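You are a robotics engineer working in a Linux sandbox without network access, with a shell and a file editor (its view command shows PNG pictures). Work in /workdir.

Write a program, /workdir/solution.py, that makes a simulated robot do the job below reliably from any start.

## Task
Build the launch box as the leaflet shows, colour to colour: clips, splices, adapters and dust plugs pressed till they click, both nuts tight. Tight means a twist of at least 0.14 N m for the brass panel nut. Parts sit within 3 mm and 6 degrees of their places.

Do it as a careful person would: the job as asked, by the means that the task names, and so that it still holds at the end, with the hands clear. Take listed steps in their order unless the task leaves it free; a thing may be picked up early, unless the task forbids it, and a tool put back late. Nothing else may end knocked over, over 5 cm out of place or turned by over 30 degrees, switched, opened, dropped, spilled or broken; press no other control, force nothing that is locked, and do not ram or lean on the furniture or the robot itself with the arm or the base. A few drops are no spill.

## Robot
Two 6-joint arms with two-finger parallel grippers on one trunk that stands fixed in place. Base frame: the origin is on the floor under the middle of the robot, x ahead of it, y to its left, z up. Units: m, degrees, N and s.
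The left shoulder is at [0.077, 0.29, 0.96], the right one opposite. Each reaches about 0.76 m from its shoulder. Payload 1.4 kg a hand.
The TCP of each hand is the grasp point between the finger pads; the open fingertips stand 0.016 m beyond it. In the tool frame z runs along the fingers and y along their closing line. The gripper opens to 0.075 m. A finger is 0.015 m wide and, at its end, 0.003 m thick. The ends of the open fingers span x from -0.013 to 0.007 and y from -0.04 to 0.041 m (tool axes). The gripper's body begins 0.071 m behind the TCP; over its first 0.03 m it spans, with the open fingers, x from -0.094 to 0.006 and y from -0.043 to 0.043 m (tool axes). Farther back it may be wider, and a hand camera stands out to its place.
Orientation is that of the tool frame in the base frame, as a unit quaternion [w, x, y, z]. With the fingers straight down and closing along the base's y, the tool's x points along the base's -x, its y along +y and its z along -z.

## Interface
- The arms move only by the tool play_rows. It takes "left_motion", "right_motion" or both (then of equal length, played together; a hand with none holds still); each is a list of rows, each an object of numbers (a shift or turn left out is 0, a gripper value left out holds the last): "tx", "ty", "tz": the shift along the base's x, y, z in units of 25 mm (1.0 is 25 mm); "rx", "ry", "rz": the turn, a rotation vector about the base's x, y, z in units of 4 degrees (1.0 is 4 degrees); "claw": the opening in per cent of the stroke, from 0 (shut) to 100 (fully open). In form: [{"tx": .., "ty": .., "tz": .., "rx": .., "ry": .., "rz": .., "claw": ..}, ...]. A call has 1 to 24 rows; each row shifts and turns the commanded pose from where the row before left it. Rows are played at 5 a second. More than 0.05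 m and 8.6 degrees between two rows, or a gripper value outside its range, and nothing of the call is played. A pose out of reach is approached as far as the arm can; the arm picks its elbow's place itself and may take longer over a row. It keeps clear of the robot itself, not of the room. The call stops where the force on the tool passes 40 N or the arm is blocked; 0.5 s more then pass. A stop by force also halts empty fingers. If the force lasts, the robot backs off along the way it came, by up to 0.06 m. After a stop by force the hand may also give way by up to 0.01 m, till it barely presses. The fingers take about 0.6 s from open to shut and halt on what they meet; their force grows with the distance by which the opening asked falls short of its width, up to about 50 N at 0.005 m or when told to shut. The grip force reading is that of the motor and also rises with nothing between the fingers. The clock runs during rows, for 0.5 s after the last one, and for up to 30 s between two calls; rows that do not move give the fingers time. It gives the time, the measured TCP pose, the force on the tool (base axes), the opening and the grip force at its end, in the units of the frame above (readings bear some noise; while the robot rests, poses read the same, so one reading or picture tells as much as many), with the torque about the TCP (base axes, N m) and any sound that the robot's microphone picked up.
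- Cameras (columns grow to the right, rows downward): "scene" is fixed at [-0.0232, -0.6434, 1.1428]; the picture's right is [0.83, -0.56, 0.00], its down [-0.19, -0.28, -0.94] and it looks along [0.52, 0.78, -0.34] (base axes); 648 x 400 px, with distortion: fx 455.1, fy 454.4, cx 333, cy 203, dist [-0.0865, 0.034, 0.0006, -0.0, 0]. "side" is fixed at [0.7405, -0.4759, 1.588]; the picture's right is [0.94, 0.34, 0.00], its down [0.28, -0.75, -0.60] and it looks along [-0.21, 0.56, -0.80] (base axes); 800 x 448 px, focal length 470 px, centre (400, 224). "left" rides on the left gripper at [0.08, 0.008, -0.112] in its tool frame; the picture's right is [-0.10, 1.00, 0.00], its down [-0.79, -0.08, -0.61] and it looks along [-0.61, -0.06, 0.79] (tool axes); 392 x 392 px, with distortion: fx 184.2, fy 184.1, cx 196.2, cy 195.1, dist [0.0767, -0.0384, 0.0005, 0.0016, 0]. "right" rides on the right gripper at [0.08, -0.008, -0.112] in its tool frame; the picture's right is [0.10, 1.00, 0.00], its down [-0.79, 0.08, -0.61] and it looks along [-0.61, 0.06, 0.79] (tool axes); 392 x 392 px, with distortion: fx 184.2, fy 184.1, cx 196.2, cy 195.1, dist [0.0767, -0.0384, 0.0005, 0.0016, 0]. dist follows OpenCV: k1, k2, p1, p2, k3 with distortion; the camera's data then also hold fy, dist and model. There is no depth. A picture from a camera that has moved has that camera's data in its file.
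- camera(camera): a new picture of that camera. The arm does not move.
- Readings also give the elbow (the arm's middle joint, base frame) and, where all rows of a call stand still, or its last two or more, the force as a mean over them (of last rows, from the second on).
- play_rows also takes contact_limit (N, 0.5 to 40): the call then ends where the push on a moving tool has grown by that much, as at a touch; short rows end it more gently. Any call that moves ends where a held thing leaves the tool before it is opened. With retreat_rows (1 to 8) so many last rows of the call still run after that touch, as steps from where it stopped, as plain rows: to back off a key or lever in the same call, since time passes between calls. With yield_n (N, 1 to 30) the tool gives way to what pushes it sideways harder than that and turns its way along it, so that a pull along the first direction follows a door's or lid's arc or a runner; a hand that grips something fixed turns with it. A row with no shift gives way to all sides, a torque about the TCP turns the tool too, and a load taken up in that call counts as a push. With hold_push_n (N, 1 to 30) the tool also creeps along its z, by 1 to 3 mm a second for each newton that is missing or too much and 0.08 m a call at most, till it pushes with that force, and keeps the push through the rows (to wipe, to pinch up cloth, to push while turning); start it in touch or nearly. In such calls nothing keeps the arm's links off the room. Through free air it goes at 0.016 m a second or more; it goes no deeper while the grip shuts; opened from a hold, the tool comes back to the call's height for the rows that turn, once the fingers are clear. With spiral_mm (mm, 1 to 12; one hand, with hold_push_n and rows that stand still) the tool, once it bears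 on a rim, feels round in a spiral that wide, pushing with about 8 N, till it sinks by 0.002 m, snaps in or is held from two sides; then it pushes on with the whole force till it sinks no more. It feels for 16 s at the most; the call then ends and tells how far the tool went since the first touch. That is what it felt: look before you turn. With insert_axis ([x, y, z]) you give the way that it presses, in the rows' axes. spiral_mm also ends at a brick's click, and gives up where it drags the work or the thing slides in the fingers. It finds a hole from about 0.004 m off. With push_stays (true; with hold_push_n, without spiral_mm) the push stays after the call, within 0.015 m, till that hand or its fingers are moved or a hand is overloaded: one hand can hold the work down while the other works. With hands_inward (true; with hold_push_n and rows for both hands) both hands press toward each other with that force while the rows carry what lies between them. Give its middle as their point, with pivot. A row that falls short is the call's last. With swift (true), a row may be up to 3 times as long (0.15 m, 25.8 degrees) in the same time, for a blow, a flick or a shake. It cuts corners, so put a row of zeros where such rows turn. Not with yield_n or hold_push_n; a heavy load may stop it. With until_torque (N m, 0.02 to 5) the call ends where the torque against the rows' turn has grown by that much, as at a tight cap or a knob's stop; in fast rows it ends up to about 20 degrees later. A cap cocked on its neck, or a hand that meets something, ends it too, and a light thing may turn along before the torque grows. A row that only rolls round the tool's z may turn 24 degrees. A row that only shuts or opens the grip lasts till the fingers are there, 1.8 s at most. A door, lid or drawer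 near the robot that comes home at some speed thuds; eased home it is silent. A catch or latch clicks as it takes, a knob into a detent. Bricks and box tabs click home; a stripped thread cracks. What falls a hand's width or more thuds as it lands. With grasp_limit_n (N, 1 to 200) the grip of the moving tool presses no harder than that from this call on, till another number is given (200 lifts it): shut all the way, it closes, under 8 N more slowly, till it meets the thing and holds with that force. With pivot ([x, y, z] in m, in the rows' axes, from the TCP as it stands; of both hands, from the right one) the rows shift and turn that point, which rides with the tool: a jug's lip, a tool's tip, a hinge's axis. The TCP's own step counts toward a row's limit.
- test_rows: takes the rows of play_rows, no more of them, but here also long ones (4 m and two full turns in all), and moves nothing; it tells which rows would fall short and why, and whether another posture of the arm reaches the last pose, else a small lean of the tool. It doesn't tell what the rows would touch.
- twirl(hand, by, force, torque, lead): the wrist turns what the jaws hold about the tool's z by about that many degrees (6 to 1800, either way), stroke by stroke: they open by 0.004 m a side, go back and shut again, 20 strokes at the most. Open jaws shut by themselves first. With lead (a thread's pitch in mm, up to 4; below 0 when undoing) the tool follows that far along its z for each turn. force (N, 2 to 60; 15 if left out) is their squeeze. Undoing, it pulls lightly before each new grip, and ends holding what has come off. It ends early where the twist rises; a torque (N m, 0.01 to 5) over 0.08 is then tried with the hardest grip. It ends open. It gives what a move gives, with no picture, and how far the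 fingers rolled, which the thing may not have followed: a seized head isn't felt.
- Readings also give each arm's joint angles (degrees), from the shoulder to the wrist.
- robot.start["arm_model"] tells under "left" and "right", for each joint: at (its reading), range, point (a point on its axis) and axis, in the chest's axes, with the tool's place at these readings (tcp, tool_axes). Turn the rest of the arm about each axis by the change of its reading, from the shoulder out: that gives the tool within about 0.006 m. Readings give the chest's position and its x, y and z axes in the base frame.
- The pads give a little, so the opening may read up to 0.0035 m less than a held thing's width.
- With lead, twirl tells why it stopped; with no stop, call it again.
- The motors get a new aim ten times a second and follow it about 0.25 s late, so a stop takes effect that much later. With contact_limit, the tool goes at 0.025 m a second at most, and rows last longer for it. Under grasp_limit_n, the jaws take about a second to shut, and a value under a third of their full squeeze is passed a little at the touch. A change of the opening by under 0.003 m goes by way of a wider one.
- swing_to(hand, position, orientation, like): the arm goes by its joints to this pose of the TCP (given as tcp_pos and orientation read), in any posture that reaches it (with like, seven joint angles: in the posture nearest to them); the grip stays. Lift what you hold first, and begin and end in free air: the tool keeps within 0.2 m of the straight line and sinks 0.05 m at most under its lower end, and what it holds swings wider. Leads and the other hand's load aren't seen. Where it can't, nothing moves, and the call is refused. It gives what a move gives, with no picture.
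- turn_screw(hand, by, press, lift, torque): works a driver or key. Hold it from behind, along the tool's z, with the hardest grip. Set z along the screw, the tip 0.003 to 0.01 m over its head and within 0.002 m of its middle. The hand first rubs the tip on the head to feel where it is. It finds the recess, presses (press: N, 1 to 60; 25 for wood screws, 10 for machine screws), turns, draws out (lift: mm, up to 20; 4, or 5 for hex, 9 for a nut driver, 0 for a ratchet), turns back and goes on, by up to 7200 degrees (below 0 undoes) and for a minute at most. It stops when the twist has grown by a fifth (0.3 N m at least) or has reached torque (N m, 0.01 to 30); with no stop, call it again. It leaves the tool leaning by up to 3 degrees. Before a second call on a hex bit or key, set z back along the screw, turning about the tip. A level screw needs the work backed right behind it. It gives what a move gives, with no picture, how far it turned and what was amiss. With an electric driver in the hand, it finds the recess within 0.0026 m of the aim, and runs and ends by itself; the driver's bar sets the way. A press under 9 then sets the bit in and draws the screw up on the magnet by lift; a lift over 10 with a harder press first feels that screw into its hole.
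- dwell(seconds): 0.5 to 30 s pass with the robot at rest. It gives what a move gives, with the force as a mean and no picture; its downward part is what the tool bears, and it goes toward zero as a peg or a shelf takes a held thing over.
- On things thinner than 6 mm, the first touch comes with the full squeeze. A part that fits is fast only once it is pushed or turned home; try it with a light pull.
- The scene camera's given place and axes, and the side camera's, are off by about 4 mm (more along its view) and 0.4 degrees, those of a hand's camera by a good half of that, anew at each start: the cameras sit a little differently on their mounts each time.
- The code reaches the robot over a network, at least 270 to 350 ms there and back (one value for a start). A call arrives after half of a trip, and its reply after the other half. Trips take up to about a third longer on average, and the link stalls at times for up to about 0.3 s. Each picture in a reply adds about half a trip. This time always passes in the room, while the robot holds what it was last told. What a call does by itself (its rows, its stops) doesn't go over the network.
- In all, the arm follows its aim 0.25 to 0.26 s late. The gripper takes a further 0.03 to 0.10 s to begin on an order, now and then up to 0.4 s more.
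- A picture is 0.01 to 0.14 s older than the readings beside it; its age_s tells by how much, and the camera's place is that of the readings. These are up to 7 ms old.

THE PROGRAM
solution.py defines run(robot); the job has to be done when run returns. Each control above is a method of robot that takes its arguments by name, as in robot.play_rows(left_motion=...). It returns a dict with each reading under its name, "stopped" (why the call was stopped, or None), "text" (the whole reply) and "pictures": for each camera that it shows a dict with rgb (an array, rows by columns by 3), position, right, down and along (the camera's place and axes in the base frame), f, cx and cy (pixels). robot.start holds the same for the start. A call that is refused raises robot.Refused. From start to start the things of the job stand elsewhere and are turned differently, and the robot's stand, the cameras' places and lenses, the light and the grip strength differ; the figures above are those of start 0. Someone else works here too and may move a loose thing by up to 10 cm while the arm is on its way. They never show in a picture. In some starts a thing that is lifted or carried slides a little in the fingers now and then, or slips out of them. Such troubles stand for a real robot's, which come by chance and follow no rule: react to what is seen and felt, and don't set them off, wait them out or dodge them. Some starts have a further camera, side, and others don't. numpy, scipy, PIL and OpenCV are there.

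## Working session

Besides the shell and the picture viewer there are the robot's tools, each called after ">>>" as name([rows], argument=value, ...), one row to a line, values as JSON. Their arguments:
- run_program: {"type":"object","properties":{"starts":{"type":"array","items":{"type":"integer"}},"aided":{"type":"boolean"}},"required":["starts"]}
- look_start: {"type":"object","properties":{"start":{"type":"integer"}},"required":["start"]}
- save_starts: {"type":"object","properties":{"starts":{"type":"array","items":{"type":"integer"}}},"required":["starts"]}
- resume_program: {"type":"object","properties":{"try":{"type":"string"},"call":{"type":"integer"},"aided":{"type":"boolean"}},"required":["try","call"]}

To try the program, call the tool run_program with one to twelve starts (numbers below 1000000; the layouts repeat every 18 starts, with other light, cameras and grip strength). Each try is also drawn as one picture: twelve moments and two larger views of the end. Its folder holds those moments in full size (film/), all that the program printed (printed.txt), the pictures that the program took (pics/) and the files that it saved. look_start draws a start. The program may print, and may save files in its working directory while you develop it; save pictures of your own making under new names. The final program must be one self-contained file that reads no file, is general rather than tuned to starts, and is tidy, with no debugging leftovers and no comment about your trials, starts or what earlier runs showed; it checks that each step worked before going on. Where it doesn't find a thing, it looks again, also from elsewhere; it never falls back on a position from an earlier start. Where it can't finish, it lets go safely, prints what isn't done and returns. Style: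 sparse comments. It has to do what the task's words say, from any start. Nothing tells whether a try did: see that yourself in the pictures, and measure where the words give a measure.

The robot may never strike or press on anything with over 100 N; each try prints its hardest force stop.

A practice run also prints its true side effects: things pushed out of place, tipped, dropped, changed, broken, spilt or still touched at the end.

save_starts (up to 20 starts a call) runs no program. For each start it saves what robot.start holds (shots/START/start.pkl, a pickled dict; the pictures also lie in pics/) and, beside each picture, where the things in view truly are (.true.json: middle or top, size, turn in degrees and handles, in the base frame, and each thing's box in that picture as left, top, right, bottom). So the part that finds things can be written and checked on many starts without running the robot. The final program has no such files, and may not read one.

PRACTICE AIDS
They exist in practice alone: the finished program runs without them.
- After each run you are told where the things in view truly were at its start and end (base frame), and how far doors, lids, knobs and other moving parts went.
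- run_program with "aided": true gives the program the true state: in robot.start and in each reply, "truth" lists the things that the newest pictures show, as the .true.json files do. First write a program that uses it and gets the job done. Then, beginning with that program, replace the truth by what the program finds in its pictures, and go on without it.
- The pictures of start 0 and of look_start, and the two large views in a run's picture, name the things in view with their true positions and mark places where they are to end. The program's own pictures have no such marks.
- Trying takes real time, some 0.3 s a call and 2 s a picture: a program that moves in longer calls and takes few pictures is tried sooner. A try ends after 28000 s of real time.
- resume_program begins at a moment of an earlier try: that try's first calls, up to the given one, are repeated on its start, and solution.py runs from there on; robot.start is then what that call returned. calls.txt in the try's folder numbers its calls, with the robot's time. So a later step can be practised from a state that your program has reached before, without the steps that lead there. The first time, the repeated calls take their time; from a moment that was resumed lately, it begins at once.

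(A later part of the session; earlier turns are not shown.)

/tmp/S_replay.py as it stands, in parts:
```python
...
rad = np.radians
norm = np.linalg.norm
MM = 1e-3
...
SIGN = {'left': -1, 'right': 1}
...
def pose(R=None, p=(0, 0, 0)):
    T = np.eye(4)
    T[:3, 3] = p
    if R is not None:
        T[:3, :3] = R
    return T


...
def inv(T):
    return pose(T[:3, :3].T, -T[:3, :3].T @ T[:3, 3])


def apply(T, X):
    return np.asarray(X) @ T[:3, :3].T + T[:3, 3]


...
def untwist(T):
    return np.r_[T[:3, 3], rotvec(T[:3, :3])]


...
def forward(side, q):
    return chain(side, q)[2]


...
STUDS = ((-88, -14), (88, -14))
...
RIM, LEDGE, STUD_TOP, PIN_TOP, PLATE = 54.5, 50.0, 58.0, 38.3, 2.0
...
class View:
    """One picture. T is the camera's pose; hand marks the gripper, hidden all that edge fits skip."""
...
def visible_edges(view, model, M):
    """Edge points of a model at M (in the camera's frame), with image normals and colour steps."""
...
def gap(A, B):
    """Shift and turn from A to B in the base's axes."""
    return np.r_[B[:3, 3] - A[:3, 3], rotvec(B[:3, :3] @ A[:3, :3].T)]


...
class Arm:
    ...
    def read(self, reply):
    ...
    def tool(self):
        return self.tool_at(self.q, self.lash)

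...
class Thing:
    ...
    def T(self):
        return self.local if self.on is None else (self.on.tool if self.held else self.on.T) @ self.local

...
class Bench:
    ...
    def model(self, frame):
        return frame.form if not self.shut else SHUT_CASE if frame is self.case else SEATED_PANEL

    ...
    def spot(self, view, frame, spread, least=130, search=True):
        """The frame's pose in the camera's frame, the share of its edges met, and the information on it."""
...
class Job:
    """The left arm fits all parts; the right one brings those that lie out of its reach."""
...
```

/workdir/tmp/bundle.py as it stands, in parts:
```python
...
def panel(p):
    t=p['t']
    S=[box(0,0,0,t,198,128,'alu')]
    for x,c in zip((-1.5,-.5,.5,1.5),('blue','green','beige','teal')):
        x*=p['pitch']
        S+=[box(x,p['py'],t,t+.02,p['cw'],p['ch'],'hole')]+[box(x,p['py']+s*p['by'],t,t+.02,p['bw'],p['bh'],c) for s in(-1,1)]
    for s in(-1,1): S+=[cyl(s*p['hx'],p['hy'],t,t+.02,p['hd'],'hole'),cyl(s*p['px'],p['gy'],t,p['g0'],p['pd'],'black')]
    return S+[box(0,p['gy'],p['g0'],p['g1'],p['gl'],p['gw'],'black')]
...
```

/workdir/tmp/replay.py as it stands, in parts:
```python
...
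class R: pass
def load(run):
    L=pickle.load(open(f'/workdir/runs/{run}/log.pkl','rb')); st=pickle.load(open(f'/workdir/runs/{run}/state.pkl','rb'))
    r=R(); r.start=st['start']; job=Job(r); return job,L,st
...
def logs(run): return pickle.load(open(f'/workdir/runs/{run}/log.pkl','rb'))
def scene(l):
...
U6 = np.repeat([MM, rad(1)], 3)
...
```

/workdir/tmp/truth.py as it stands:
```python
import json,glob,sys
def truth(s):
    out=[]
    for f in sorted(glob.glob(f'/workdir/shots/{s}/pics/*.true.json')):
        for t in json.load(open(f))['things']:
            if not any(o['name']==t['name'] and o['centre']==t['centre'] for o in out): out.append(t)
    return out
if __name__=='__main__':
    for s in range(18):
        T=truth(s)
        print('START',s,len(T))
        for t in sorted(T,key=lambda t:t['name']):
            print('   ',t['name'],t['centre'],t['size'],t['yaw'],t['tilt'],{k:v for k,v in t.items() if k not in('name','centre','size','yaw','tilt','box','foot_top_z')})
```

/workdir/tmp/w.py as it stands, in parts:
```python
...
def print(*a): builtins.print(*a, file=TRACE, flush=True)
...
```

View /workdir/tmp/a.png

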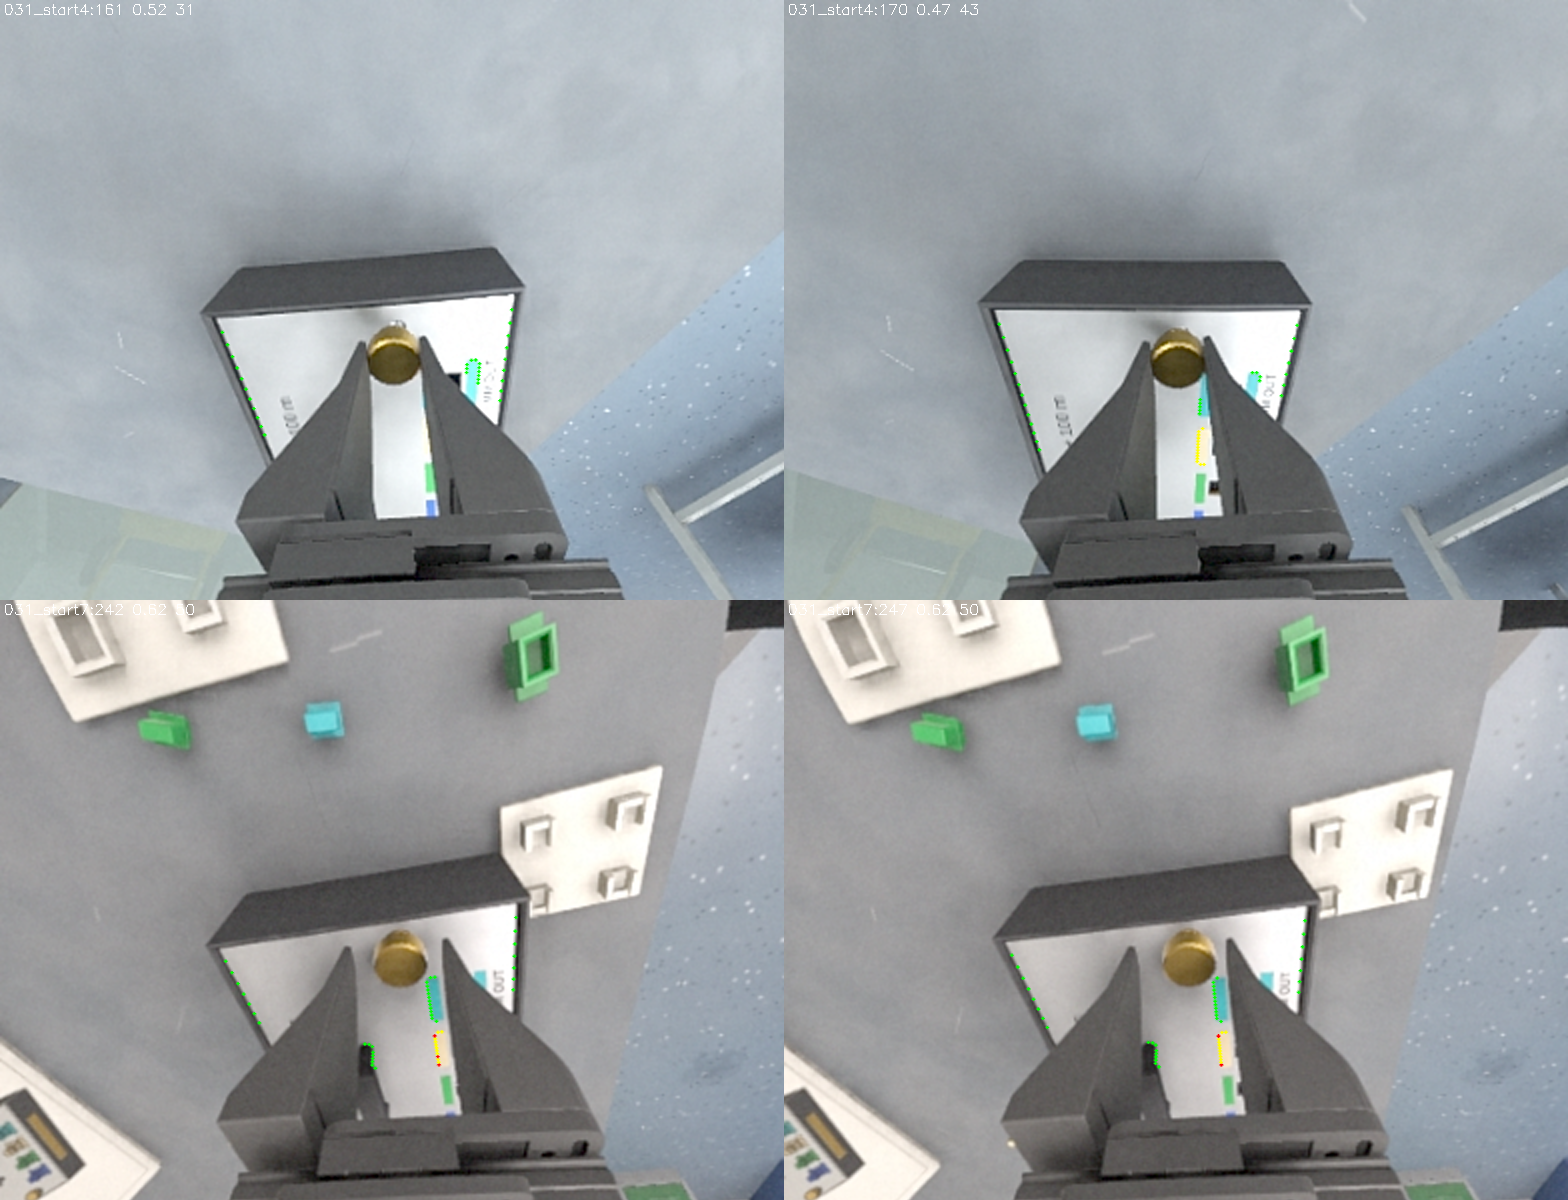

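```bash
cd /workdir/tmp && cat > t54.py <<'E'
from replay import *
SP=[5*MM,5*MM,1.5*MM,rad(.4),rad(.4),rad(2)]
for s in sys.argv[1:]:
    run='031_start'+s; L=logs(run); rows=[]
    for i,l in enumerate(L):
        if l['tag'].split()[0]!='nut' or l['tag'].split()[-1] not in('seat_frame','fit') or 'things' not in l: continue
        b,v,arm=scene(l)
        if not b.shut: continue
        k=int(l['tag'].split()[1])
        if sum(r[0]==k for r in rows)>=8: continue
        M,sc,H=b.spot(v,b.panel,SP,least=1,search=False); n=len(visible_edges(v,b.model(b.panel),M)[0])
        P=v.T@M@inv(b.panel.local)
        Mc,scc,Hc=b.spot(v,b.case,SP,least=1,search=False); nc=len(visible_edges(v,b.model(b.case),Mc)[0])
        C=v.T@Mc
        studs=np.array([[x,y,STUD_TOP] for x,y in STUDS])*MM; st=studs[norm(apply(P,studs)-v.tool[:3,3],axis=1).argmin()]
        d=v.tool[:3,:3].T@(apply(C,st)-apply(P,st))/MM
        rows.append((k,n,sc,nc,scc,*d))
    rows=np.array(rows)
    for k in (1,2):
        r=rows[rows[:,0]==k]
        if len(r): print(s,k,len(r),'n %.0f sc %.2f nc %.0f sc %.2f'%tuple(r[:,1:5].mean(0)),'case-panel (tool xyz)',r[:,5:].mean(0),'sd',r[:,5:].std(0))
E
export OMP_NUM_THREADS=1 OPENBLAS_NUM_THREADS=1; python3 t54.py 9 14 0 1 4 & python3 t54.py 7 10 12 16 13; wait; for s in 9 14 0 1 4 7 10 12 16 13; do echo == $s; awk '/ fit nut/{f=1;print} /tighten|Trying| do /{f=0} f&&/touch/' ../runs/031_start$s/trace.txt | cut -c1-135; done
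```

```text
9 1 8 n 283 sc 1.00 nc 57 sc 0.91 case-panel (tool xyz) [-2.27 -0.46  4.05] sd [0.8  0.37 1.38]
14 1 8 n 300 sc 1.00 nc 58 sc 0.93 case-panel (tool xyz) [-1.01  1.13  4.04] sd [2.2  0.86 1.46]
0 1 8 n 275 sc 0.99 nc 57 sc 0.89 case-panel (tool xyz) [-1.89 -0.13  2.75] sd [1.49 0.47 2.09]
1 1 8 n 54 sc 0.98 nc 208 sc 0.93 case-panel (tool xyz) [-0.19 -0.64  1.28] sd [0.21 0.14 0.24]
4 1 8 n 276 sc 0.94 nc 55 sc 0.90 case-panel (tool xyz) [-1.6  -0.58  3.03] sd [1.53 0.65 1.92]
4 2 8 n 47 sc 0.90 nc 207 sc 0.95 case-panel (tool xyz) [ 0.54 -0.58 -0.2 ] sd [0.13 0.08 0.16]
7 1 8 n 259 sc 0.99 nc 58 sc 0.90 case-panel (tool xyz) [-3.77 -0.81  4.84] sd [1.24 0.45 1.53]
7 2 8 n 79 sc 0.99 nc 205 sc 0.93 case-panel (tool xyz) [-0.13  0.58  0.68] sd [0.2  0.25 0.2 ]
10 1 8 n 250 sc 0.99 nc 58 sc 0.90 case-panel (tool xyz) [-1.75  0.04  2.95] sd [1.37 0.93 2.2 ]
10 2 8 n 82 sc 0.99 nc 205 sc 0.92 case-panel (tool xyz) [-0.12 -0.39  0.54] sd [0.13 0.07 0.05]
12 1 8 n 314 sc 0.99 nc 56 sc 0.83 case-panel (tool xyz) [-1.3   0.26  2.64] sd [1.67 0.46 2.13]
12 2 8 n 98 sc 0.69 nc 208 sc 0.97 case-panel (tool xyz) [ 0.3  -0.38  0.06] sd [0.17 0.21 0.06]
16 1 8 n 309 sc 0.96 nc 56 sc 0.88 case-panel (tool xyz) [-2.29  0.43  3.9 ] sd [1.24 0.57 1.11]
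13 1 8 n 61 sc 1.00 nc 202 sc 0.96 case-panel (tool xyz) [-0.34 -0.4   0.62] sd [0.08 0.22 0.18]
13 2 8 n 277 sc 0.99 nc 47 sc 0.92 case-panel (tool xyz) [-2.99  0.37  3.94] sd [1.32 1.07 0.32]
== 9
 1272 #1020  fit nut 1
         touch 1 aim [0. 0.] at [-2.62 -1.06] out [ 0.28 -0.96] rot [-0.44  0.32  2.55] sunk -0.3 F [-2.8 -0.7  3.9] J6 -97
         touch 2 aim [0. 0.] at [-2.15 -1.54] out [ 0.25 -0.97] rot [-0.51  0.64  0.78] sunk 0.1 F [-3.7 -1.8  4.8] J6 -96
         touch 3 aim [0. 0.] at [-2.57 -2.53] out [ 0.16 -0.99] rot [-0.48 -0.05 -4.57] sunk 0.1 F [-4.2 -1.   5.4] J6 -90
         touch 4 aim [0. 0.] at [-1.82  0.42] out [ 0.2  -0.98] rot [ 0.42  1.03 -2.33] sunk 0.1 F [-5.1 -1.8  3.4] J6 -93
         touch 5 aim [ 0.34 -0.11] at [0.43 0.86] out [ 0.23 -0.97] rot [-0.43  0.68 -1.3 ] sunk 1.2 F [-3.1 -2.2  4.4] J6 -95
== 14
  853 #639  fit nut 1
         touch 1 aim [0. 0.] at [0.24 0.24] out [ 0.2  -0.98] rot [-0.29 -0.03 -0.69] sunk -0.5 F [-3.   0.   6.6] J6 -96
== 0
 1011 #769  fit nut 1
         touch 1 aim [0. 0.] at [-1.91 -1.41] out [ 0.35 -0.94] rot [-0.34 -0.03  0.22] sunk -0.7 F [-1.6 -0.9  5.5] J6 -100
== 1
 1262 #1062  fit nut 1
         touch 1 aim [0. 0.] at [-3.21 -0.76] out [ 0.18 -0.98] rot [ 0.09 -0.11  1.35] sunk 0.6 F [-2.2 -0.4  4.1] J6 -95
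 1446 #1212  fit nut 1
         touch 1 aim [0. 0.] at [ 0.78 -0.91] out [ 0.23 -0.97] rot [ 0.39 -0.11  0.28] sunk 1.4 F [-1.   0.1  3.8] J6 -98
== 4
 1150 #945  fit nut 1
         touch 1 aim [0. 0.] at [0.57 0.54] out [ 0.22 -0.98] rot [-0.02  0.07  0.3 ] sunk -1.5 F [-2.8 -3.4  4.3] J6 -97
 1652 #1286  fit nut 2
 1778 #1392  fit nut 2
 1892 #1490  fit nut 2
 2026 #1596  fit nut 2
 2151 #1702  fit nut 2
         touch 1 aim [0. 0.] at [-0.37  0.34] out [ 0.31 -0.95] rot [ 0.14  0.74 -0.57] sunk 0.5 F [-5.7 -1.3  3.5] J6 -102
== 7
 1085 #844  fit nut 1
         touch 1 aim [0. 0.] at [-0.65  0.16] out [ 0.32 -0.95] rot [ 0.15 -0.41 -0.02] sunk 1.2 F [-3.5  1.2  5.8] J6 -97
 1550 #1156  fit nut 2
         touch 1 aim [0. 0.] at [-0.27  0.12] out [ 0.34 -0.94] rot [-0.12 -0.25  0.28] sunk 1.4 F [-1.4  0.7  2.8] J6 -100
== 10
 1670 #1381  fit nut 1
         touch 1 aim [0. 0.] at [0.11 0.31] out [ 0.22 -0.97] rot [ 0.03 -0.14  1.09] sunk 0.3 F [-3.9  2.8  5.2] J6 -100
 2396 #1836  fit nut 2
         touch 1 aim [0. 0.] at [-0.02  0.26] out [ 0.28 -0.96] rot [0.08 0.24 1.33] sunk 0.8 F [-4.   0.9  3. ] J6 -103
== 12
 1163 #897  fit nut 1
         touch 1 aim [0. 0.] at [1.39 0.17] out [ 0.21 -0.98] rot [-0.12  0.08 -0.17] sunk -0.3 F [-2.9 -2.1  5. ] J6 -96
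 1542 #1150  fit nut 2
         touch 1 aim [0. 0.] at [-2.66 -0.53] out [ 0.28 -0.96] rot [-0.26  0.09  1.44] sunk -0.5 F [-4.4 -1.2  4.6] J6 -100
         touch 2 aim [0. 0.] at [ 0.91 -0.4 ] out [ 0.25 -0.97] rot [-0.11  0.43 -0.55] sunk 0.7 F [-4.2 -0.9  4.2] J6 -98
== 16
  979 #756  fit nut 1
         touch 1 aim [0. 0.] at [-1.23  0.39] out [ 0.3  -0.95] rot [-0.78  0.46  2.18] sunk 3.2 F [-1.7 -3.1  3.1] J6 -104
== 13
 1225 #943  fit nut 1
         touch 1 aim [0. 0.] at [-0.26  0.19] out [ 0.26 -0.97] rot [ 0.03 -0.31  1.22] sunk 0.5 F [-1.8 -0.5  4.1] J6 -100
 2957 #2077  fit nut 2
         touch 1 aim [0. 0.] at [0.05 0.15] out [ 0.13 -0.99] rot [ 0.19  0.13 -0.29] sunk 0.5 F [-2.9 -3.8  3.6] J6 -94
```

```bash
cd /workdir && for s in 9 14 0 11 1 4 6 7 10 12 16 13; do awk -v s=$s '/ fit /{k=$4" "$5; if($4=="panel")k="panel"; printf("\n%s %s:", s, k)} /touch/{ match($0,/at \[[^]]*\]/); a=substr($0,RSTART+3,RLENGTH-3); gsub(/ +/," ",a); match($0,/sunk [-0-9.]*/); printf(" %s%s", a, substr($0,RSTART+5,RLENGTH-5))}' runs/031_start$s/trace.txt; done | grep -v " nut " | sort -k3,3 -k2,2 -s | cut -c1-210; sed -n 1018,1034p runs/031_start9/calls.txt | cut -c1-220
```

```text
9 panel:
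9 splice 1: [1.04 0.76]3.5
14 splice 1: [0.41 0.12]3.8
0 splice 1: [-1.57 0.13]0.8
11 splice 1: [ 2.29 -0.1 ]0.5 [-0.47 -0.32]4.4
1 splice 1: [-0.91 -0.47]5.0
4 splice 1: [0.44 0.35]4.1
6 splice 1: [-2.27 -0.2 ]1.3
7 splice 1: [-1.09 -0.79]0.7 [-0.96 0.45]3.0
10 splice 1: [0.43 0.51]3.8
12 splice 1: [ 0.63 -1.21]3.5
16 splice 1: [ 0.13 -0.07]4.7
13 splice 1: [0.52 0.21]3.8
9 splice 2: [0.1 0.01]4.8
14 splice 2: [0.25 0.75]5.2
0 splice 2: [-0.02 0.21]4.7
1 splice 2: [-0.21 -0.11]5.3
4 splice 2: [0.16 0.15]4.5
6 splice 2:
6 splice 2:
7 splice 2: [0.22 0.12]4.8
10 splice 2: [-0.05 -0.39]4.8 [ 2.17 -0.58]3.1 [ 0.09 -0.55]4.6 [1.75 0.53]3.0 [-0.95 -0.68]5.1
12 splice 2: [ 0.2 -0.17]3.6
16 splice 2: [-0.02 -0.01]5.4
13 splice 2: [2.83 0.45]0.5 [ 0.74 -1.71]-0.9 [-0.83 0.81]3.2
14 panel: [ 4. -0.62]8.3
1 panel: [ 2.43 -0.81]7.6
10 panel: [ 1.26 -1.7 ]0.5 [ 0.33 -0.14]0.5 [-2.18 -0.11]1.0 [-2.28 -0.9 ]0.5 [-0.12 -0.89]0.7 [0.14 0.7 ]0.7 [3.77 1.16]3.8 [-0.79 -0.09]0.2 [-2.07 0.22]0.8 [0.48 0.23]0.7 [-0.46 1.43]0.7 [ 0.79 -1.48]0.9 [-0.
12 panel: [ 4.67 -1.31]9.3
16 panel: [ 0.65 -1.2 ]-0.2 [2.1 1.57]7.7
13 panel: [-0.61 2.52]8.3
9 panel: [-2.77 1.06]0.5 [2.64 1.31]7.7
10 panel: [0.18 0.08]0.3 [-0.5 0.18]0.1 [ 0.28 -2.86]0.5 [-0.71 0.81]0.6 [-0.17 1.76]0.2 [-0.66 -1.18]0.3 [-0.17 0.17]0.8 [0.18 1.3 ]0.5 [-0.14 1.47]0.5 [-1.13 0.6 ]0.2 [-1.87 0.12]0.9 [-1.3 1.54]0.2 [ 1.04 -2.
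4 panel: [1.83 1.94]7.9
7 panel: [2.94 0.54]8.3
0 panel: [3.9 0.92]8.2
13 beige adapter: [0.01 0.07]5.0
13 blue adapter: [ 0.25 -0.46]3.6
13 green adapter: [ 0.56 -0.75]5.9
13 teal adapter: [-1.02 0.04]10.0
13 blue dust: [ 0.32 -0.1 ]5.8
9 clip on: [0.41 0.62]8.1
9 clip on: [-0.68 -0.72]5.8
14 clip on: [0.14 0.56]6.1
14 clip on: [ 1.03 -0.02]5.4
0 clip on: [-0.38 -0.62]1.0
0 clip on: [1.08 0.08]3.9
11 clip on: [1.09 1.32]-0.9
11 clip on: [0.13 0.67]7.0
1 clip on: [-2.88 0.97]-0.8 [-2.77 -0.71]0.3
1 clip on: [-0.29 0.3 ]5.8
4 clip on: [ 2.08 -1.97]-1.2 [3.53 0.7 ]-0.7 [3.63 0.83]0.0
4 clip on: [1.11 0.12]3.5
6 clip on: [ 0.22 -0.61]7.1
6 clip on: [-1.9 -1.01]-0.5 [0.9 0.46]5.3
7 clip on: [-0.42 0.41]6.6
7 clip on: [-0.18 0.37]3.1
10 clip on: [0.39 0.29]6.2
10 clip on: [-0.61 1.56]-0.1 [-0.5 -0.45]5.6
12 clip on: [-1.45 0.01]-0.1
12 clip on: [-0.59 2.23]-1.2 [ 0.15 -0.38]5.7
16 clip on: [0.46 0.01]4.2
16 clip on: [0.68 0.25]7.2
13 clip on: [ 1.56 -1.29]7.2
13 clip on: [-0.29 1.5 ]7.0
9 orange spool: [ 1.28 -0.1 ]6.9
14 orange spool: [1.29 0.29]7.0
0 orange spool: [0.67 0.71]4.1
11 orange spool: [ 0.61 -0.41]6.6
1 orange spool: [ 0.26 -0.53]5.8
4 orange spool: [ 0.17 -0.23]4.3
6 orange spool: [ 0.42 -0.74]6.0
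7 orange spool: [-0.96 -1.96]-0.6 [-3.93 -3.06]-9.8 [-3.48 -2.85]-9.8 [1.81 0.7 ]11.3
10 orange spool: [ 0.87 -0.71]7.6
12 orange spool: [1.56 0.42]5.2
16 orange spool: [0.92 0.26]6.0
13 orange spool: [ 0.5 -0.31]6.2
9 yellow spool: [0.59 1.2 ]6.7
14 yellow spool: [0.75 0.82]6.2
0 yellow spool: [ 1.52 -0.27]5.5
11 yellow spool: [1.19 0.71]9.3
1 yellow spool: [ 1.1 -0.3]8.3
4 yellow spool: [ 1.86 -0.29]5.7
6 yellow spool: [ 1.53 -0.04]8.2
7 yellow spool: [ 1.4 -0.57]8.0
10 yellow spool: [1.34 0.12]6.7
12 yellow spool: [-1.39 -1.16]-0.2 [1.65 0.4 ]7.1
16 yellow spool: [1.07 0.58]6.7
13 yellow spool: [ 1.81 -0.53]6.8
1018 1269.8 s play_rows
1019 1270.1 s camera
1020 1272.0 s play_rows
1021 1277.7 s play_rows
1022 1278.1 s camera
1023 1279.7 s dwell
1024 1280.0 s camera
1025 1281.5 s dwell
1026 1281.9 s camera
1027 1283.5 s dwell
1028 1283.8 s camera
1029 1285.4 s dwell
1030 1285.8 s camera
1031 1287.4 s dwell
1032 1288.9 s play_rows
1033 1289.3 s camera
1034 1290.8 s dwell
```

```bash
cd /workdir && ls runs/031_start9/pics | sed -n 1,4p; python3 - <<'E'
import json,glob,numpy as np,re,os
for s in (9,14,0,1,4,7,10,12,16,13):
    L=open(f'runs/031_start{s}/calls.txt').read().split('\n'); k=[l.split()[-1] for l in L if l.strip()]
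    from collections import Counter
    rep=sum(k[i]=='camera' and k[i+1]=='dwell' and k[i+2]=='camera' for i in range(len(k)-2))
    print(s,Counter(k),'relook',rep)
E
awk '{print $1,$2,$4}' runs/031_start9/calls.txt | sed -n 985,1160p | awk '{printf("%s ", substr($3,1,1)); } END{print ""}'
```

```text
000_left.json
000_left.png
000_right.json
000_right.png
9 Counter({'camera': 1002, 'dwell': 872, 'play_rows': 812, 'swing_to': 667}) relook 710
14 Counter({'play_rows': 985, 'swing_to': 793, 'camera': 556, 'dwell': 263}) relook 236
0 Counter({'play_rows': 873, 'swing_to': 802, 'camera': 752, 'dwell': 524}) relook 443
1 Counter({'camera': 1113, 'dwell': 1012, 'play_rows': 773, 'swing_to': 538}) relook 817
4 Counter({'camera': 851, 'dwell': 755, 'play_rows': 525, 'swing_to': 387}) relook 605
7 Counter({'play_rows': 937, 'swing_to': 824, 'camera': 639, 'dwell': 323}) relook 288
10 Counter({'play_rows': 934, 'swing_to': 896, 'camera': 775, 'dwell': 459}) relook 406
12 Counter({'camera': 568, 'play_rows': 479, 'dwell': 415, 'swing_to': 346}) relook 346
16 Counter({'play_rows': 909, 'camera': 765, 'swing_to': 675, 'dwell': 565}) relook 474
13 Counter({'camera': 977, 'play_rows': 792, 'dwell': 776, 'swing_to': 590}) relook 643
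c d c d p c p c d c d c d c d c d p c p c d c d c d c d c s s s s p c p p c d c d c d c d c d p c d c d c d c d c d s s s s s c d c d c d c d c d p p s s p p s s s c d c d c d c d c d p p s s p p s s s s s c d c d c d c d c d p p s s p p s s s s s c d c d c d c d c d p p s s p p p c d c d c d c d c d s s s s s c d c d c d c d c d p p s s s s p p p c 
```

```bash
cd /workdir && ls runs/031_start9/pics | wc -l; ls runs/031_start9/pics | sed -n 9,16p; python3 - <<'E'
import json,glob,numpy as np,re,os
np.set_printoptions(precision=2,suppress=True,linewidth=200)
fs=sorted(glob.glob('runs/031_start9/pics/*.json'),key=lambda f:int(os.path.basename(f).split('_')[0]))
fs=[f for f in fs if 'true' not in f]
print(len(fs), json.load(open(fs[10])))
E
```

```text
2012
004_left.json
004_left.png
010_left.json
010_left.png
012_left.json
012_left.png
015_left.json
015_left.png
1006 {'position': [0.4973, 0.4474, 0.9567], 'right': [-0.1984, 0.9762, 0.0885], 'down': [0.2295, -0.0416, 0.9725], 'along': [0.9529, 0.2132, -0.2158], 'f': 184.2, 'cx': 196.2, 'cy': 195.1, 'fy': 184.1, 'dist': [0.0767, -0.0384, 0.0005, 0.0016, 0], 'model': 'radial', 'age_s': 0.019}
```

```bash
cd /workdir/tmp && cat > t55.py <<'E'
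from replay import *
import json,os
run=sys.argv[1]; L=logs(run); st=pickle.load(open(f'/workdir/shots/{int(run.split("start")[1])}/start.pkl','rb'))
r=R(); r.start=st; job=Job(r)
fs=sorted([f for f in glob.glob(f'/workdir/runs/{run}/pics/*.json') if 'true' not in f],key=lambda f:int(os.path.basename(f).split('_')[0]))
def T(f):
    p=json.load(open(f)); U,_,Vt=np.linalg.svd(np.column_stack([p['right'],p['down'],p['along']])); return pose(U@Vt,p['position'])
prev=None
for f in fs:
    n=int(os.path.basename(f).split('_')[0])
    if int(sys.argv[2])<=n<=int(sys.argv[3]):
        t=T(f)
        if prev is not None: print(n, gap(prev,t)/U6)
        prev=t
for l in L[::12]:
    a=getattr(job,l['h']); print(l['n'],l['h'],untwist(inv(forward(l['h'],l['q'])@a.camera)@View(l['pic']).T)/U6, np.degrees(l['q']))
E
python3 t55.py 031_start9 1000 1060
```

```text
1003 [-0.1  -0.1   0.    0.    0.   -0.02]
1005 [ 0.   -0.1   0.    0.    0.   -0.01]
1007 [-0.1  -0.1   0.   -0.    0.   -0.01]
1009 [-0.1   0.    0.    0.   -0.   -0.01]
1017 [ 0.2   4.4  -4.9  -0.55  1.07 -0.  ]
1019 [ 0.    0.    0.1  -0.01  0.01 -0.01]
1021 [ 0.    0.    0.    0.    0.01 -0.  ]
1023 [ 0.    0.    0.    0.    0.01 -0.  ]
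1025 [ 0.    0.1   0.    0.    0.01 -0.01]
1034 [ 0.1  -1.   -6.4  -0.49  0.56  0.14]
1039 [-0.4   0.5  36.2   0.23 -0.06 -0.03]
1041 [ 0.1   0.    0.2   0.   -0.04  0.  ]
1043 [ 0.1   0.1   0.2  -0.   -0.04  0.  ]
1045 [-0.1   0.    0.1  -0.   -0.04  0.02]
1047 [ 0.1   0.    0.1   0.   -0.03  0.01]
1050 [ -15.1  -217.8    -7.1   -19.22    5.63  -33.84]
1052 [  63.2    75.1   -10.1    -0.74   -0.46 -179.99]
1054 [-0.1   0.    0.   -0.01 -0.   -0.02]
1056 [ 0.   -0.1   0.1  -0.   -0.   -0.01]
1058 [-0.1  -0.1   0.1  -0.01 -0.   -0.02]
1060 [ 0.    0.    0.   -0.01 -0.01 -0.01]
3 left [-0.08  0.02  0.04  0.02  0.02  0.  ] [ 2.03 23.36 92.38 64.99 -0.03 72.  ]
40 left [ 0.17  0.08 -0.    0.02 -0.04 -0.03] [-22.56  32.71  79.62  40.5   -0.12  90.89]
77 right [ 0.11 -0.12 -0.03 -0.03 -0.02 -0.01] [43.55 43.59 58.25 67.8  -0.35  0.73]
139 right [ 0.14  0.03  0.02  0.01 -0.03 -0.01] [34.33 58.71 45.5  38.97 -5.57 61.64]
222 left [ 0.18 -0.01  0.04 -0.02 -0.04 -0.02] [-12.78  38.53  97.29  44.15 -19.98 -88.64]
305 left [-0.04  0.09  0.02  0.02  0.01 -0.01] [-34.78  23.94  99.66  58.59 -14.98  24.55]
414 left [ 0.12 -0.1   0.02 -0.03 -0.03 -0.01] [ 23.32  25.94 102.71  30.9  -21.41 -41.43]
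496 left [ 0.03  0.1   0.03  0.03 -0.01 -0.01] [ 35.01  25.56 128.29 -10.97  32.8   38.28]
591 left [ 0.11  0.14  0.11  0.04 -0.03 -0.  ] [ 3.25 64.99 55.04 30.99  0.27  2.23]
677 left [-0.08  0.09  0.01  0.03  0.01  0.01] [33.27 42.18 79.42 59.52 29.21 94.27]
757 left [ 0.01  0.08 -0.03  0.01 -0.01  0.01] [ 36.6   28.06 123.73  -8.17  31.68  38.29]
838 left [ 0.18  0.09  0.13  0.04 -0.04 -0.02] [17.57 83.71 30.45  8.3  16.43 12.44]
951 left [ 0.27 -0.    0.1  -0.   -0.06 -0.03] [ -3.09  34.65  91.36  53.3  -20.56 -89.88]
1076 left [ 0.3  -0.    0.09 -0.   -0.06 -0.05] [ 20.54  33.53  98.55  48.68   0.86 -95.41]
1291 left [ 0.31 -0.03  0.11 -0.01 -0.07 -0.04] [ 19.    32.81  98.85  48.31  -0.12 -98.32]
1486 left [ 0.25 -0.05  0.09 -0.01 -0.06 -0.04] [ 19.16  31.33 101.89  46.72  -0.08 -97.77]
1677 left [ 0.26 -0.04  0.12 -0.01 -0.07 -0.05] [ 19.59  30.07 104.02  45.75  -0.22 -97.82]
1875 left [ 0.06 -0.01  0.03 -0.01 -0.02 -0.01] [  1.31  27.56  86.94  58.02  -6.55 -42.2 ]
2083 left [ 0.25  0.02  0.1   0.   -0.06 -0.03] [ 20.74  28.23 106.85  44.46  -0.   -96.26]
2285 left [ 0.24 -0.06  0.1  -0.02 -0.06 -0.04] [ 21.53  25.92 109.47  43.8   -0.41 -96.06]
2491 left [ 0.33  0.02  0.15  0.02 -0.08 -0.05] [ 22.16  27.2  108.78  43.9   -0.26 -95.34]
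2694 left [ 0.23  0.01  0.12 -0.   -0.06 -0.03] [ 22.5   26.44 109.73  43.76  -0.23 -97.8 ]
2876 left [ 0.14 -0.04  0.08 -0.01 -0.04 -0.03] [ 22.15  26.52 109.78  43.45  -0.01 -98.16]
3078 left [ 0.19  0.02  0.09  0.   -0.05 -0.02] [ 22.88  25.81 110.6   43.16  -0.11 -97.32]
3285 left [ 0.25  0.02  0.13  0.01 -0.06 -0.04] [ 23.4   24.93 112.07  42.76  -0.16 -96.73]
```

```bash
cd /workdir/tmp && python3 - <<'E'
import pickle,glob,os
for d in sorted(glob.glob('/workdir/runs/*/log.pkl')):
    if os.path.basename(os.path.dirname(d))[:3] in('005','016','019','021','015'):
        try: L=pickle.load(open(d,'rb'))
        except Exception as e: print(d,'ERR',e); continue
        ks={}
        for l in L: ks.setdefault(l.get('kind'),[0,list(l.keys())])[0]+=1
        print(d,ks)
E
sed -n 1,189p ../src/a_geom.py | sed -n 95,189p
```

```text
/workdir/runs/005_start0/log.pkl {'move': [96, ['kind', 'h', 'tag', 'cmd', 'r']], 'cam': [73, ['kind', 'h', 'tag', 'pic', 'r', 'truth']]}
/workdir/runs/005_start12/log.pkl {'move': [87, ['kind', 'h', 'tag', 'cmd', 'r']], 'cam': [68, ['kind', 'h', 'tag', 'pic', 'r', 'truth']]}
/workdir/runs/005_start13/log.pkl {'move': [83, ['kind', 'h', 'tag', 'cmd', 'r']], 'cam': [68, ['kind', 'h', 'tag', 'pic', 'r', 'truth']]}
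/workdir/runs/005_start17/log.pkl {'move': [84, ['kind', 'h', 'tag', 'cmd', 'r']], 'cam': [68, ['kind', 'h', 'tag', 'pic', 'r', 'truth']]}
/workdir/runs/005_start3/log.pkl {'move': [85, ['kind', 'h', 'tag', 'cmd', 'r']], 'cam': [68, ['kind', 'h', 'tag', 'pic', 'r', 'truth']]}
/workdir/runs/005_start9/log.pkl {'move': [89, ['kind', 'h', 'tag', 'cmd', 'r']], 'cam': [68, ['kind', 'h', 'tag', 'pic', 'r', 'truth']]}
/workdir/runs/015_start12/log.pkl {'cam': [109, ['kind', 'tag', 'h', 'pic', 'truth', 'T', 'tool', 'q', 'aim', 'lash', 'width', 'n', 'M', 'sc', 'H']]}
/workdir/runs/019_start15/log.pkl {'cam': [7, ['kind', 'tag', 'h', 'pic', 'truth', 'T', 'tool', 'q', 'aim', 'lash', 'width', 'n']]}
/workdir/runs/021_start15/log.pkl {'cam': [4, ['kind', 'tag', 'h', 'pic', 'truth', 'T', 'tool', 'q', 'aim', 'lash', 'width', 'n']]}


def bearing(v):
    return np.arctan2(v[1], v[0])


def tilt_of(T):
    return np.arccos(np.clip(T[2, 2], -1, 1))


def aligning(a, b):
    """The least rotation vector that takes direction a to b."""
    c = np.cross(a, b)
    return unit(c) * np.arctan2(norm(c), np.dot(a, b))


def jacobian(f, x, step):
    y = f(x)
    return y, np.column_stack([(f(x + e * step) - y) / step for e in np.eye(len(x))])


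# ---------------------------------------------------------------- kinematics

TOOL = np.array([0.044, 0.0, 0.1663])
UPPER, FORE, FORE_RISE, WRIST = 0.264, 0.245, 0.06, 0.0739
Q_LOW, Q_HIGH = rad([-110, -40, 19, -88, -88, -118]), rad([110, 118, 170, 88, 88, 118])


def shoulder(side):
    return np.array([0.06, -0.3 * SIGN[side], 0.96])


def chain(side, q):
    """Points on the joint axes, the axes, and the tool's pose."""
    A = rot_z(q[0])
    p0 = shoulder(side)
    p1 = p0 + 0.02 * A[:, 0]
    p2 = p1 + A @ rot_y(q[1]) @ [0, 0, UPPER]
    p3 = p2 + A @ rot_y(q[1] + q[2]) @ [-FORE_RISE, 0, FORE]
    L = A @ rot_y(q[1] + q[2] + q[3])
    p4 = p3 + WRIST * L[:, 2]
    R = L @ rot_x(q[4]) @ rot_z(q[5])
    axes = np.array([UP, A[:, 1], A[:, 1], A[:, 1], L[:, 0], R[:, 2]])
    return np.array([p0, p1, p2, p3, p4, p4]), axes, pose(R, p4 + R @ TOOL)


def forward(side, q):
    return chain(side, q)[2]


def inverse(side, T):
    R = T[:3, :3]
    w = T[:3, 3] - R @ TOOL - shoulder(side)
    q1 = np.arctan2(w[1], w[0])
    M = rot_z(-q1) @ R
    q5 = -np.arcsin(np.clip(M[1, 2], -1, 1))
    pitch = np.arctan2(M[0, 2], M[2, 2]) % (2 * np.pi)
    q6 = yaw_of((rot_y(pitch) @ rot_x(q5)).T @ M)
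    r = np.hypot(w[0], w[1]) - 0.02 - WRIST * np.sin(pitch)
    u = w[2] - WRIST * np.cos(pitch)
    fore = np.hypot(FORE, FORE_RISE)
    c = (r * r + u * u - UPPER ** 2 - fore ** 2) / (2 * UPPER * fore)
    if abs(c) > 1:
        return None
    bend = np.arccos(c)
    q2 = np.arctan2(r, u) - np.arctan2(fore * np.sin(bend), UPPER + fore * c)
    q3 = bend + np.arctan2(FORE_RISE, FORE)
    return np.array([q1, q2, q3, pitch - q2 - q3, q5, q6])


def slack(q):
    """Degrees to the nearest joint limit."""
    return -90.0 if q is None else np.degrees(min((q - Q_LOW).min(), (Q_HIGH - q).min()))


def tool_jacobian(side, q):
    points, axes, T = chain(side, q)
    return np.vstack([np.cross(axes, T[:3, 3] - points).T, axes.T])


def gravity(side, q):
    """Rough torque of the arm's weight on each joint."""
    p, axes, T = chain(side, q)
    centres = np.array([p[0], (p[1] + p[2]) / 2, (p[2] + p[3]) / 2, (p[3] + p[4]) / 2,
                        p[4] + 0.03 * T[:3, 2], p[4] + 0.085 * T[:3, 2]])
    mass = np.array([0, 1.47, 0.98, 0.47, 0.4, 0.7])
    arm = np.cumsum((mass[:, None] * centres)[::-1], 0)[::-1] - np.cumsum(mass[::-1])[::-1, None] * p
    return 9.81 * (axes[:, 1] * arm[:, 0] - axes[:, 0] * arm[:, 1])


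def downward(yaw, pitch=0.0):
    """Fingers down, camera behind them as seen along yaw; pitch swings the fingertips ahead."""
    return rot_z(yaw) @ rot_y(-pitch) @ np.diag([-1.0, 1.0, -1.0])
```

```bash
cd /workdir/tmp && cat > t56.py <<'E'
from replay import *
for s in (9,0,12,13):
    L=logs('005_start%d'%s); out=[]
    for l in L:
        if l['kind']=='move': mv=l
        if l['kind']!='cam' or l['h']!='left': continue
        r=l['r'] if l['r'] and 'left_tcp_pos' in l['r'] else mv['r']
        j=r['left_joint angles']; e=SIGN['left']; q=rad([e*j[0],j[1],j[3],j[4],e*(j[5]-90),e*j[6]])
        w,*xyz=r['left_orientation']; T=pose(Rotation.from_quat([*xyz,w]).as_matrix(),r['left_tcp_pos']); C=View(l['pic']).T
        out.append((q,gap(forward('left',q),T)/U6,inv(T)@C,inv(forward('left',q))@C))
    C0=out[0][2]
    A=np.array([np.r_[np.degrees(q[5]),g,untwist(inv(C0)@c)/U6] for q,g,c,c2 in out]); A=A[A[:,0].argsort()]
    print(s); print(A[::4])
E
python3 t56.py
```

```text
9
[[-107.      0.     -0.02   -0.17    0.09   -0.05   -0.01    0.      0.      0.      0.      0.      0.  ]
 [ -80.7     0.08    0.24    0.26    0.01    0.01    0.03    0.64   -0.19    0.39   -0.11    0.08   -0.06]
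 [ -66.3     0.14   -0.38    0.42   -0.08   -0.07   -0.05    0.49   -0.59    0.17   -0.08    0.06    0.09]
 [ -46.8     0.21   -0.29    0.29   -0.09   -0.      0.02    0.56   -0.41   -0.13   -0.12    0.04    0.07]
 [  -5.5    -0.09   -0.12   -0.46    0.04    0.04   -0.07    0.31   -0.39   -0.01    0.01    0.1     0.1 ]
 [  12.9     0.04    0.17   -0.24    0.02   -0.01   -0.09    0.58   -0.32   -0.03    0.11    0.09    0.07]
 [  45.7    -0.41   -0.42   -0.16   -0.03    0.06    0.02    0.16   -0.06   -0.55    0.06    0.12    0.11]
 [  85.7    -0.05   -0.39    0.4    -0.04    0.01   -0.07   -0.19   -0.52   -0.09    0.19    0.05   -0.01]]
0
[[-108.3     0.05    0.59   -0.25    0.04    0.1     0.03    0.21    0.07    0.25   -0.     -0.11   -0.02]
 [ -96.      0.63    0.28    0.09   -0.04   -0.11    0.07    0.61    0.19   -0.22   -0.02    0.15    0.05]
 [ -63.9    -0.33   -0.06   -0.21    0.07    0.09   -0.06    0.6     0.21    0.56   -0.06   -0.06   -0.06]
 [ -41.9    -0.05   -0.13   -0.55   -0.02    0.09   -0.09    0.29    0.07    0.55   -0.09    0.02   -0.03]
 [  -4.      0.13   -0.41    0.05   -0.05   -0.04   -0.07    0.52    0.17    0.35   -0.07    0.04   -0.01]
 [  14.6     0.46    0.12   -0.05    0.03    0.04    0.08    0.1    -0.9    -0.36   -0.03   -0.01   -0.  ]
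 [  43.2    -0.26   -0.02   -0.36   -0.01    0.09    0.01    0.27    0.34    0.43   -0.01   -0.05   -0.06]
 [  45.6     0.02    0.19   -0.47   -0.06   -0.04    0.02    0.24    0.01   -0.31    0.06   -0.04   -0.03]
 [  80.7    -0.     -0.44   -0.42   -0.09    0.03   -0.01    0.72   -0.18   -0.21    0.01   -0.03    0.02]]
12
[[-111.      0.19    0.06   -0.38    0.05   -0.05    0.01    0.35    0.19   -0.15    0.09    0.07    0.02]
 [ -98.1    -0.23   -0.03   -0.58    0.01    0.09   -0.06    0.33    0.39    0.16    0.06    0.05    0.03]
 [ -88.2    -0.43   -0.41    0.06    0.     -0.02   -0.12    0.59    0.77    0.06    0.1     0.1    -0.07]
 [ -78.      0.47    0.3    -0.1     0.03    0.02    0.      0.5     0.02    0.03    0.05    0.1    -0.03]
 [ -47.7    -0.37    0.59   -0.74    0.14    0.08    0.21    0.83    0.29   -0.01    0.14   -0.14   -0.  ]
 [ -21.      0.11    0.01   -0.11   -0.01    0.06    0.06    0.67   -0.17   -0.21    0.04   -0.      0.04]
 [  14.5     0.22    0.23   -0.09    0.02   -0.08   -0.03    0.43    0.19   -0.14    0.09   -0.05   -0.11]
 [  98.7     0.1     0.06    0.15   -0.04   -0.03    0.06    0.62   -0.25   -0.09    0.02   -0.04    0.02]]
13
[[-100.      0.21    0.03   -0.13    0.01    0.05   -0.04   -1.5    -0.25    0.44   -0.06    0.12   -0.1 ]
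 [ -94.     -0.24   -0.36    0.02   -0.01   -0.02   -0.15   -1.53   -0.16    0.64   -0.06    0.16   -0.07]
 [ -67.9     0.31    0.04    0.09    0.01   -0.01    0.02   -1.32    0.26    0.18   -0.08    0.06   -0.07]
 [ -43.1     0.17    0.38    0.06    0.01   -0.      0.01   -1.42   -0.21    0.46   -0.02    0.12   -0.09]
 [  -7.5    -0.13   -0.6    -0.23    0.08    0.03   -0.02   -0.9     0.34    0.87    0.01    0.08    0.01]
 [   9.7     0.13    0.14    0.12   -0.01   -0.07    0.1    -0.53    0.55    0.8    -0.02    0.1    -0.02]
 [  29.      0.      0.02   -0.27    0.07   -0.08    0.06   -0.72    0.5     0.5     0.09    0.09   -0.05]
 [  97.9    -0.11   -0.51   -0.15   -0.04   -0.1    -0.12    0.      0.      0.      0.      0.      0.  ]]
```

```bash
cd /workdir/tmp && cat > t57.py <<'E'
from replay import *
import json,os
def T(f):
    p=json.load(open(f)); U,_,Vt=np.linalg.svd(np.column_stack([p['right'],p['down'],p['along']])); return pose(U@Vt,p['position'])
D={}
for s in (9,1,13,4,16):
    run='031_start%d'%s; L=logs(run)
    fs={int(os.path.basename(f).split('_')[0]):f for f in glob.glob(f'/workdir/runs/{run}/pics/*.json') if 'true' not in f}
    ns=sorted(fs); pos=[np.array(json.load(open(fs[n]))['position']) for n in ns]
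    # groups of five pictures two apart
    groups=[]; g=[ns[0]]
    for a,b in zip(ns,ns[1:]):
        if b-a==2 and norm(T(fs[a])[:3,3]-T(fs[b])[:3,3])<.006: g.append(b)
        else: groups.append(g); g=[b]
    P=np.array([l['pic']['position'] for l in L])
    for g in groups:
        if len(g)>=3:
            l=L[norm(P-T(fs[g[-1]])[:3,3],axis=1).argmin()]; k=l['tag'].split()[-1]
            D.setdefault(k,[]).append([norm(gap(T(fs[g[0]]),T(fs[g[1]]))[:3])/MM,np.degrees(norm(gap(T(fs[g[0]]),T(fs[g[1]]))[3:])),norm(gap(T(fs[g[1]]),T(fs[g[2]]))[:3])/MM])
for k,v in D.items(): print(k,len(v),'1->2 mm',np.percentile(np.array(v)[:,0],[50,90,99,100]),'deg',np.percentile(np.array(v)[:,1],[50,90,100]),'2->3',np.percentile(np.array(v)[:,2],[50,90,100]))
E
python3 t57.py
```

```text
look_at 117 1->2 mm [0.14 0.27 2.93 4.7 ] deg [0.02 0.05 0.63] 2->3 [0.1  0.21 1.03]
calibrate 40 1->2 mm [0.14 0.23 1.19 1.66] deg [0.02 0.03 0.32] 2->3 [0.14 0.17 0.22]
set_down 12 1->2 mm [0.16 1.22 2.19 2.3 ] deg [0.03 0.12 0.15] 2->3 [0.14 0.55 1.12]
sight 73 1->2 mm [0.14 0.24 0.74 1.35] deg [0.02 0.04 0.49] 2->3 [0.14 0.24 0.42]
take 29 1->2 mm [0.1  0.55 1.42 1.45] deg [0.01 0.19 0.34] 2->3 [0.1  0.28 1.52]
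seat_frame 484 1->2 mm [0.14 0.22 0.95 2.9 ] deg [0.01 0.03 0.54] 2->3 [0.1  0.17 1.34]
fit 28 1->2 mm [0.17 0.24 3.48 3.59] deg [0.03 0.04 0.97] 2->3 [0.17 0.3  0.55]
check_panel 4 1->2 mm [0.22 0.22 0.22 0.22] deg [0.04 0.04 0.04] 2->3 [0.22 0.24 0.24]
```

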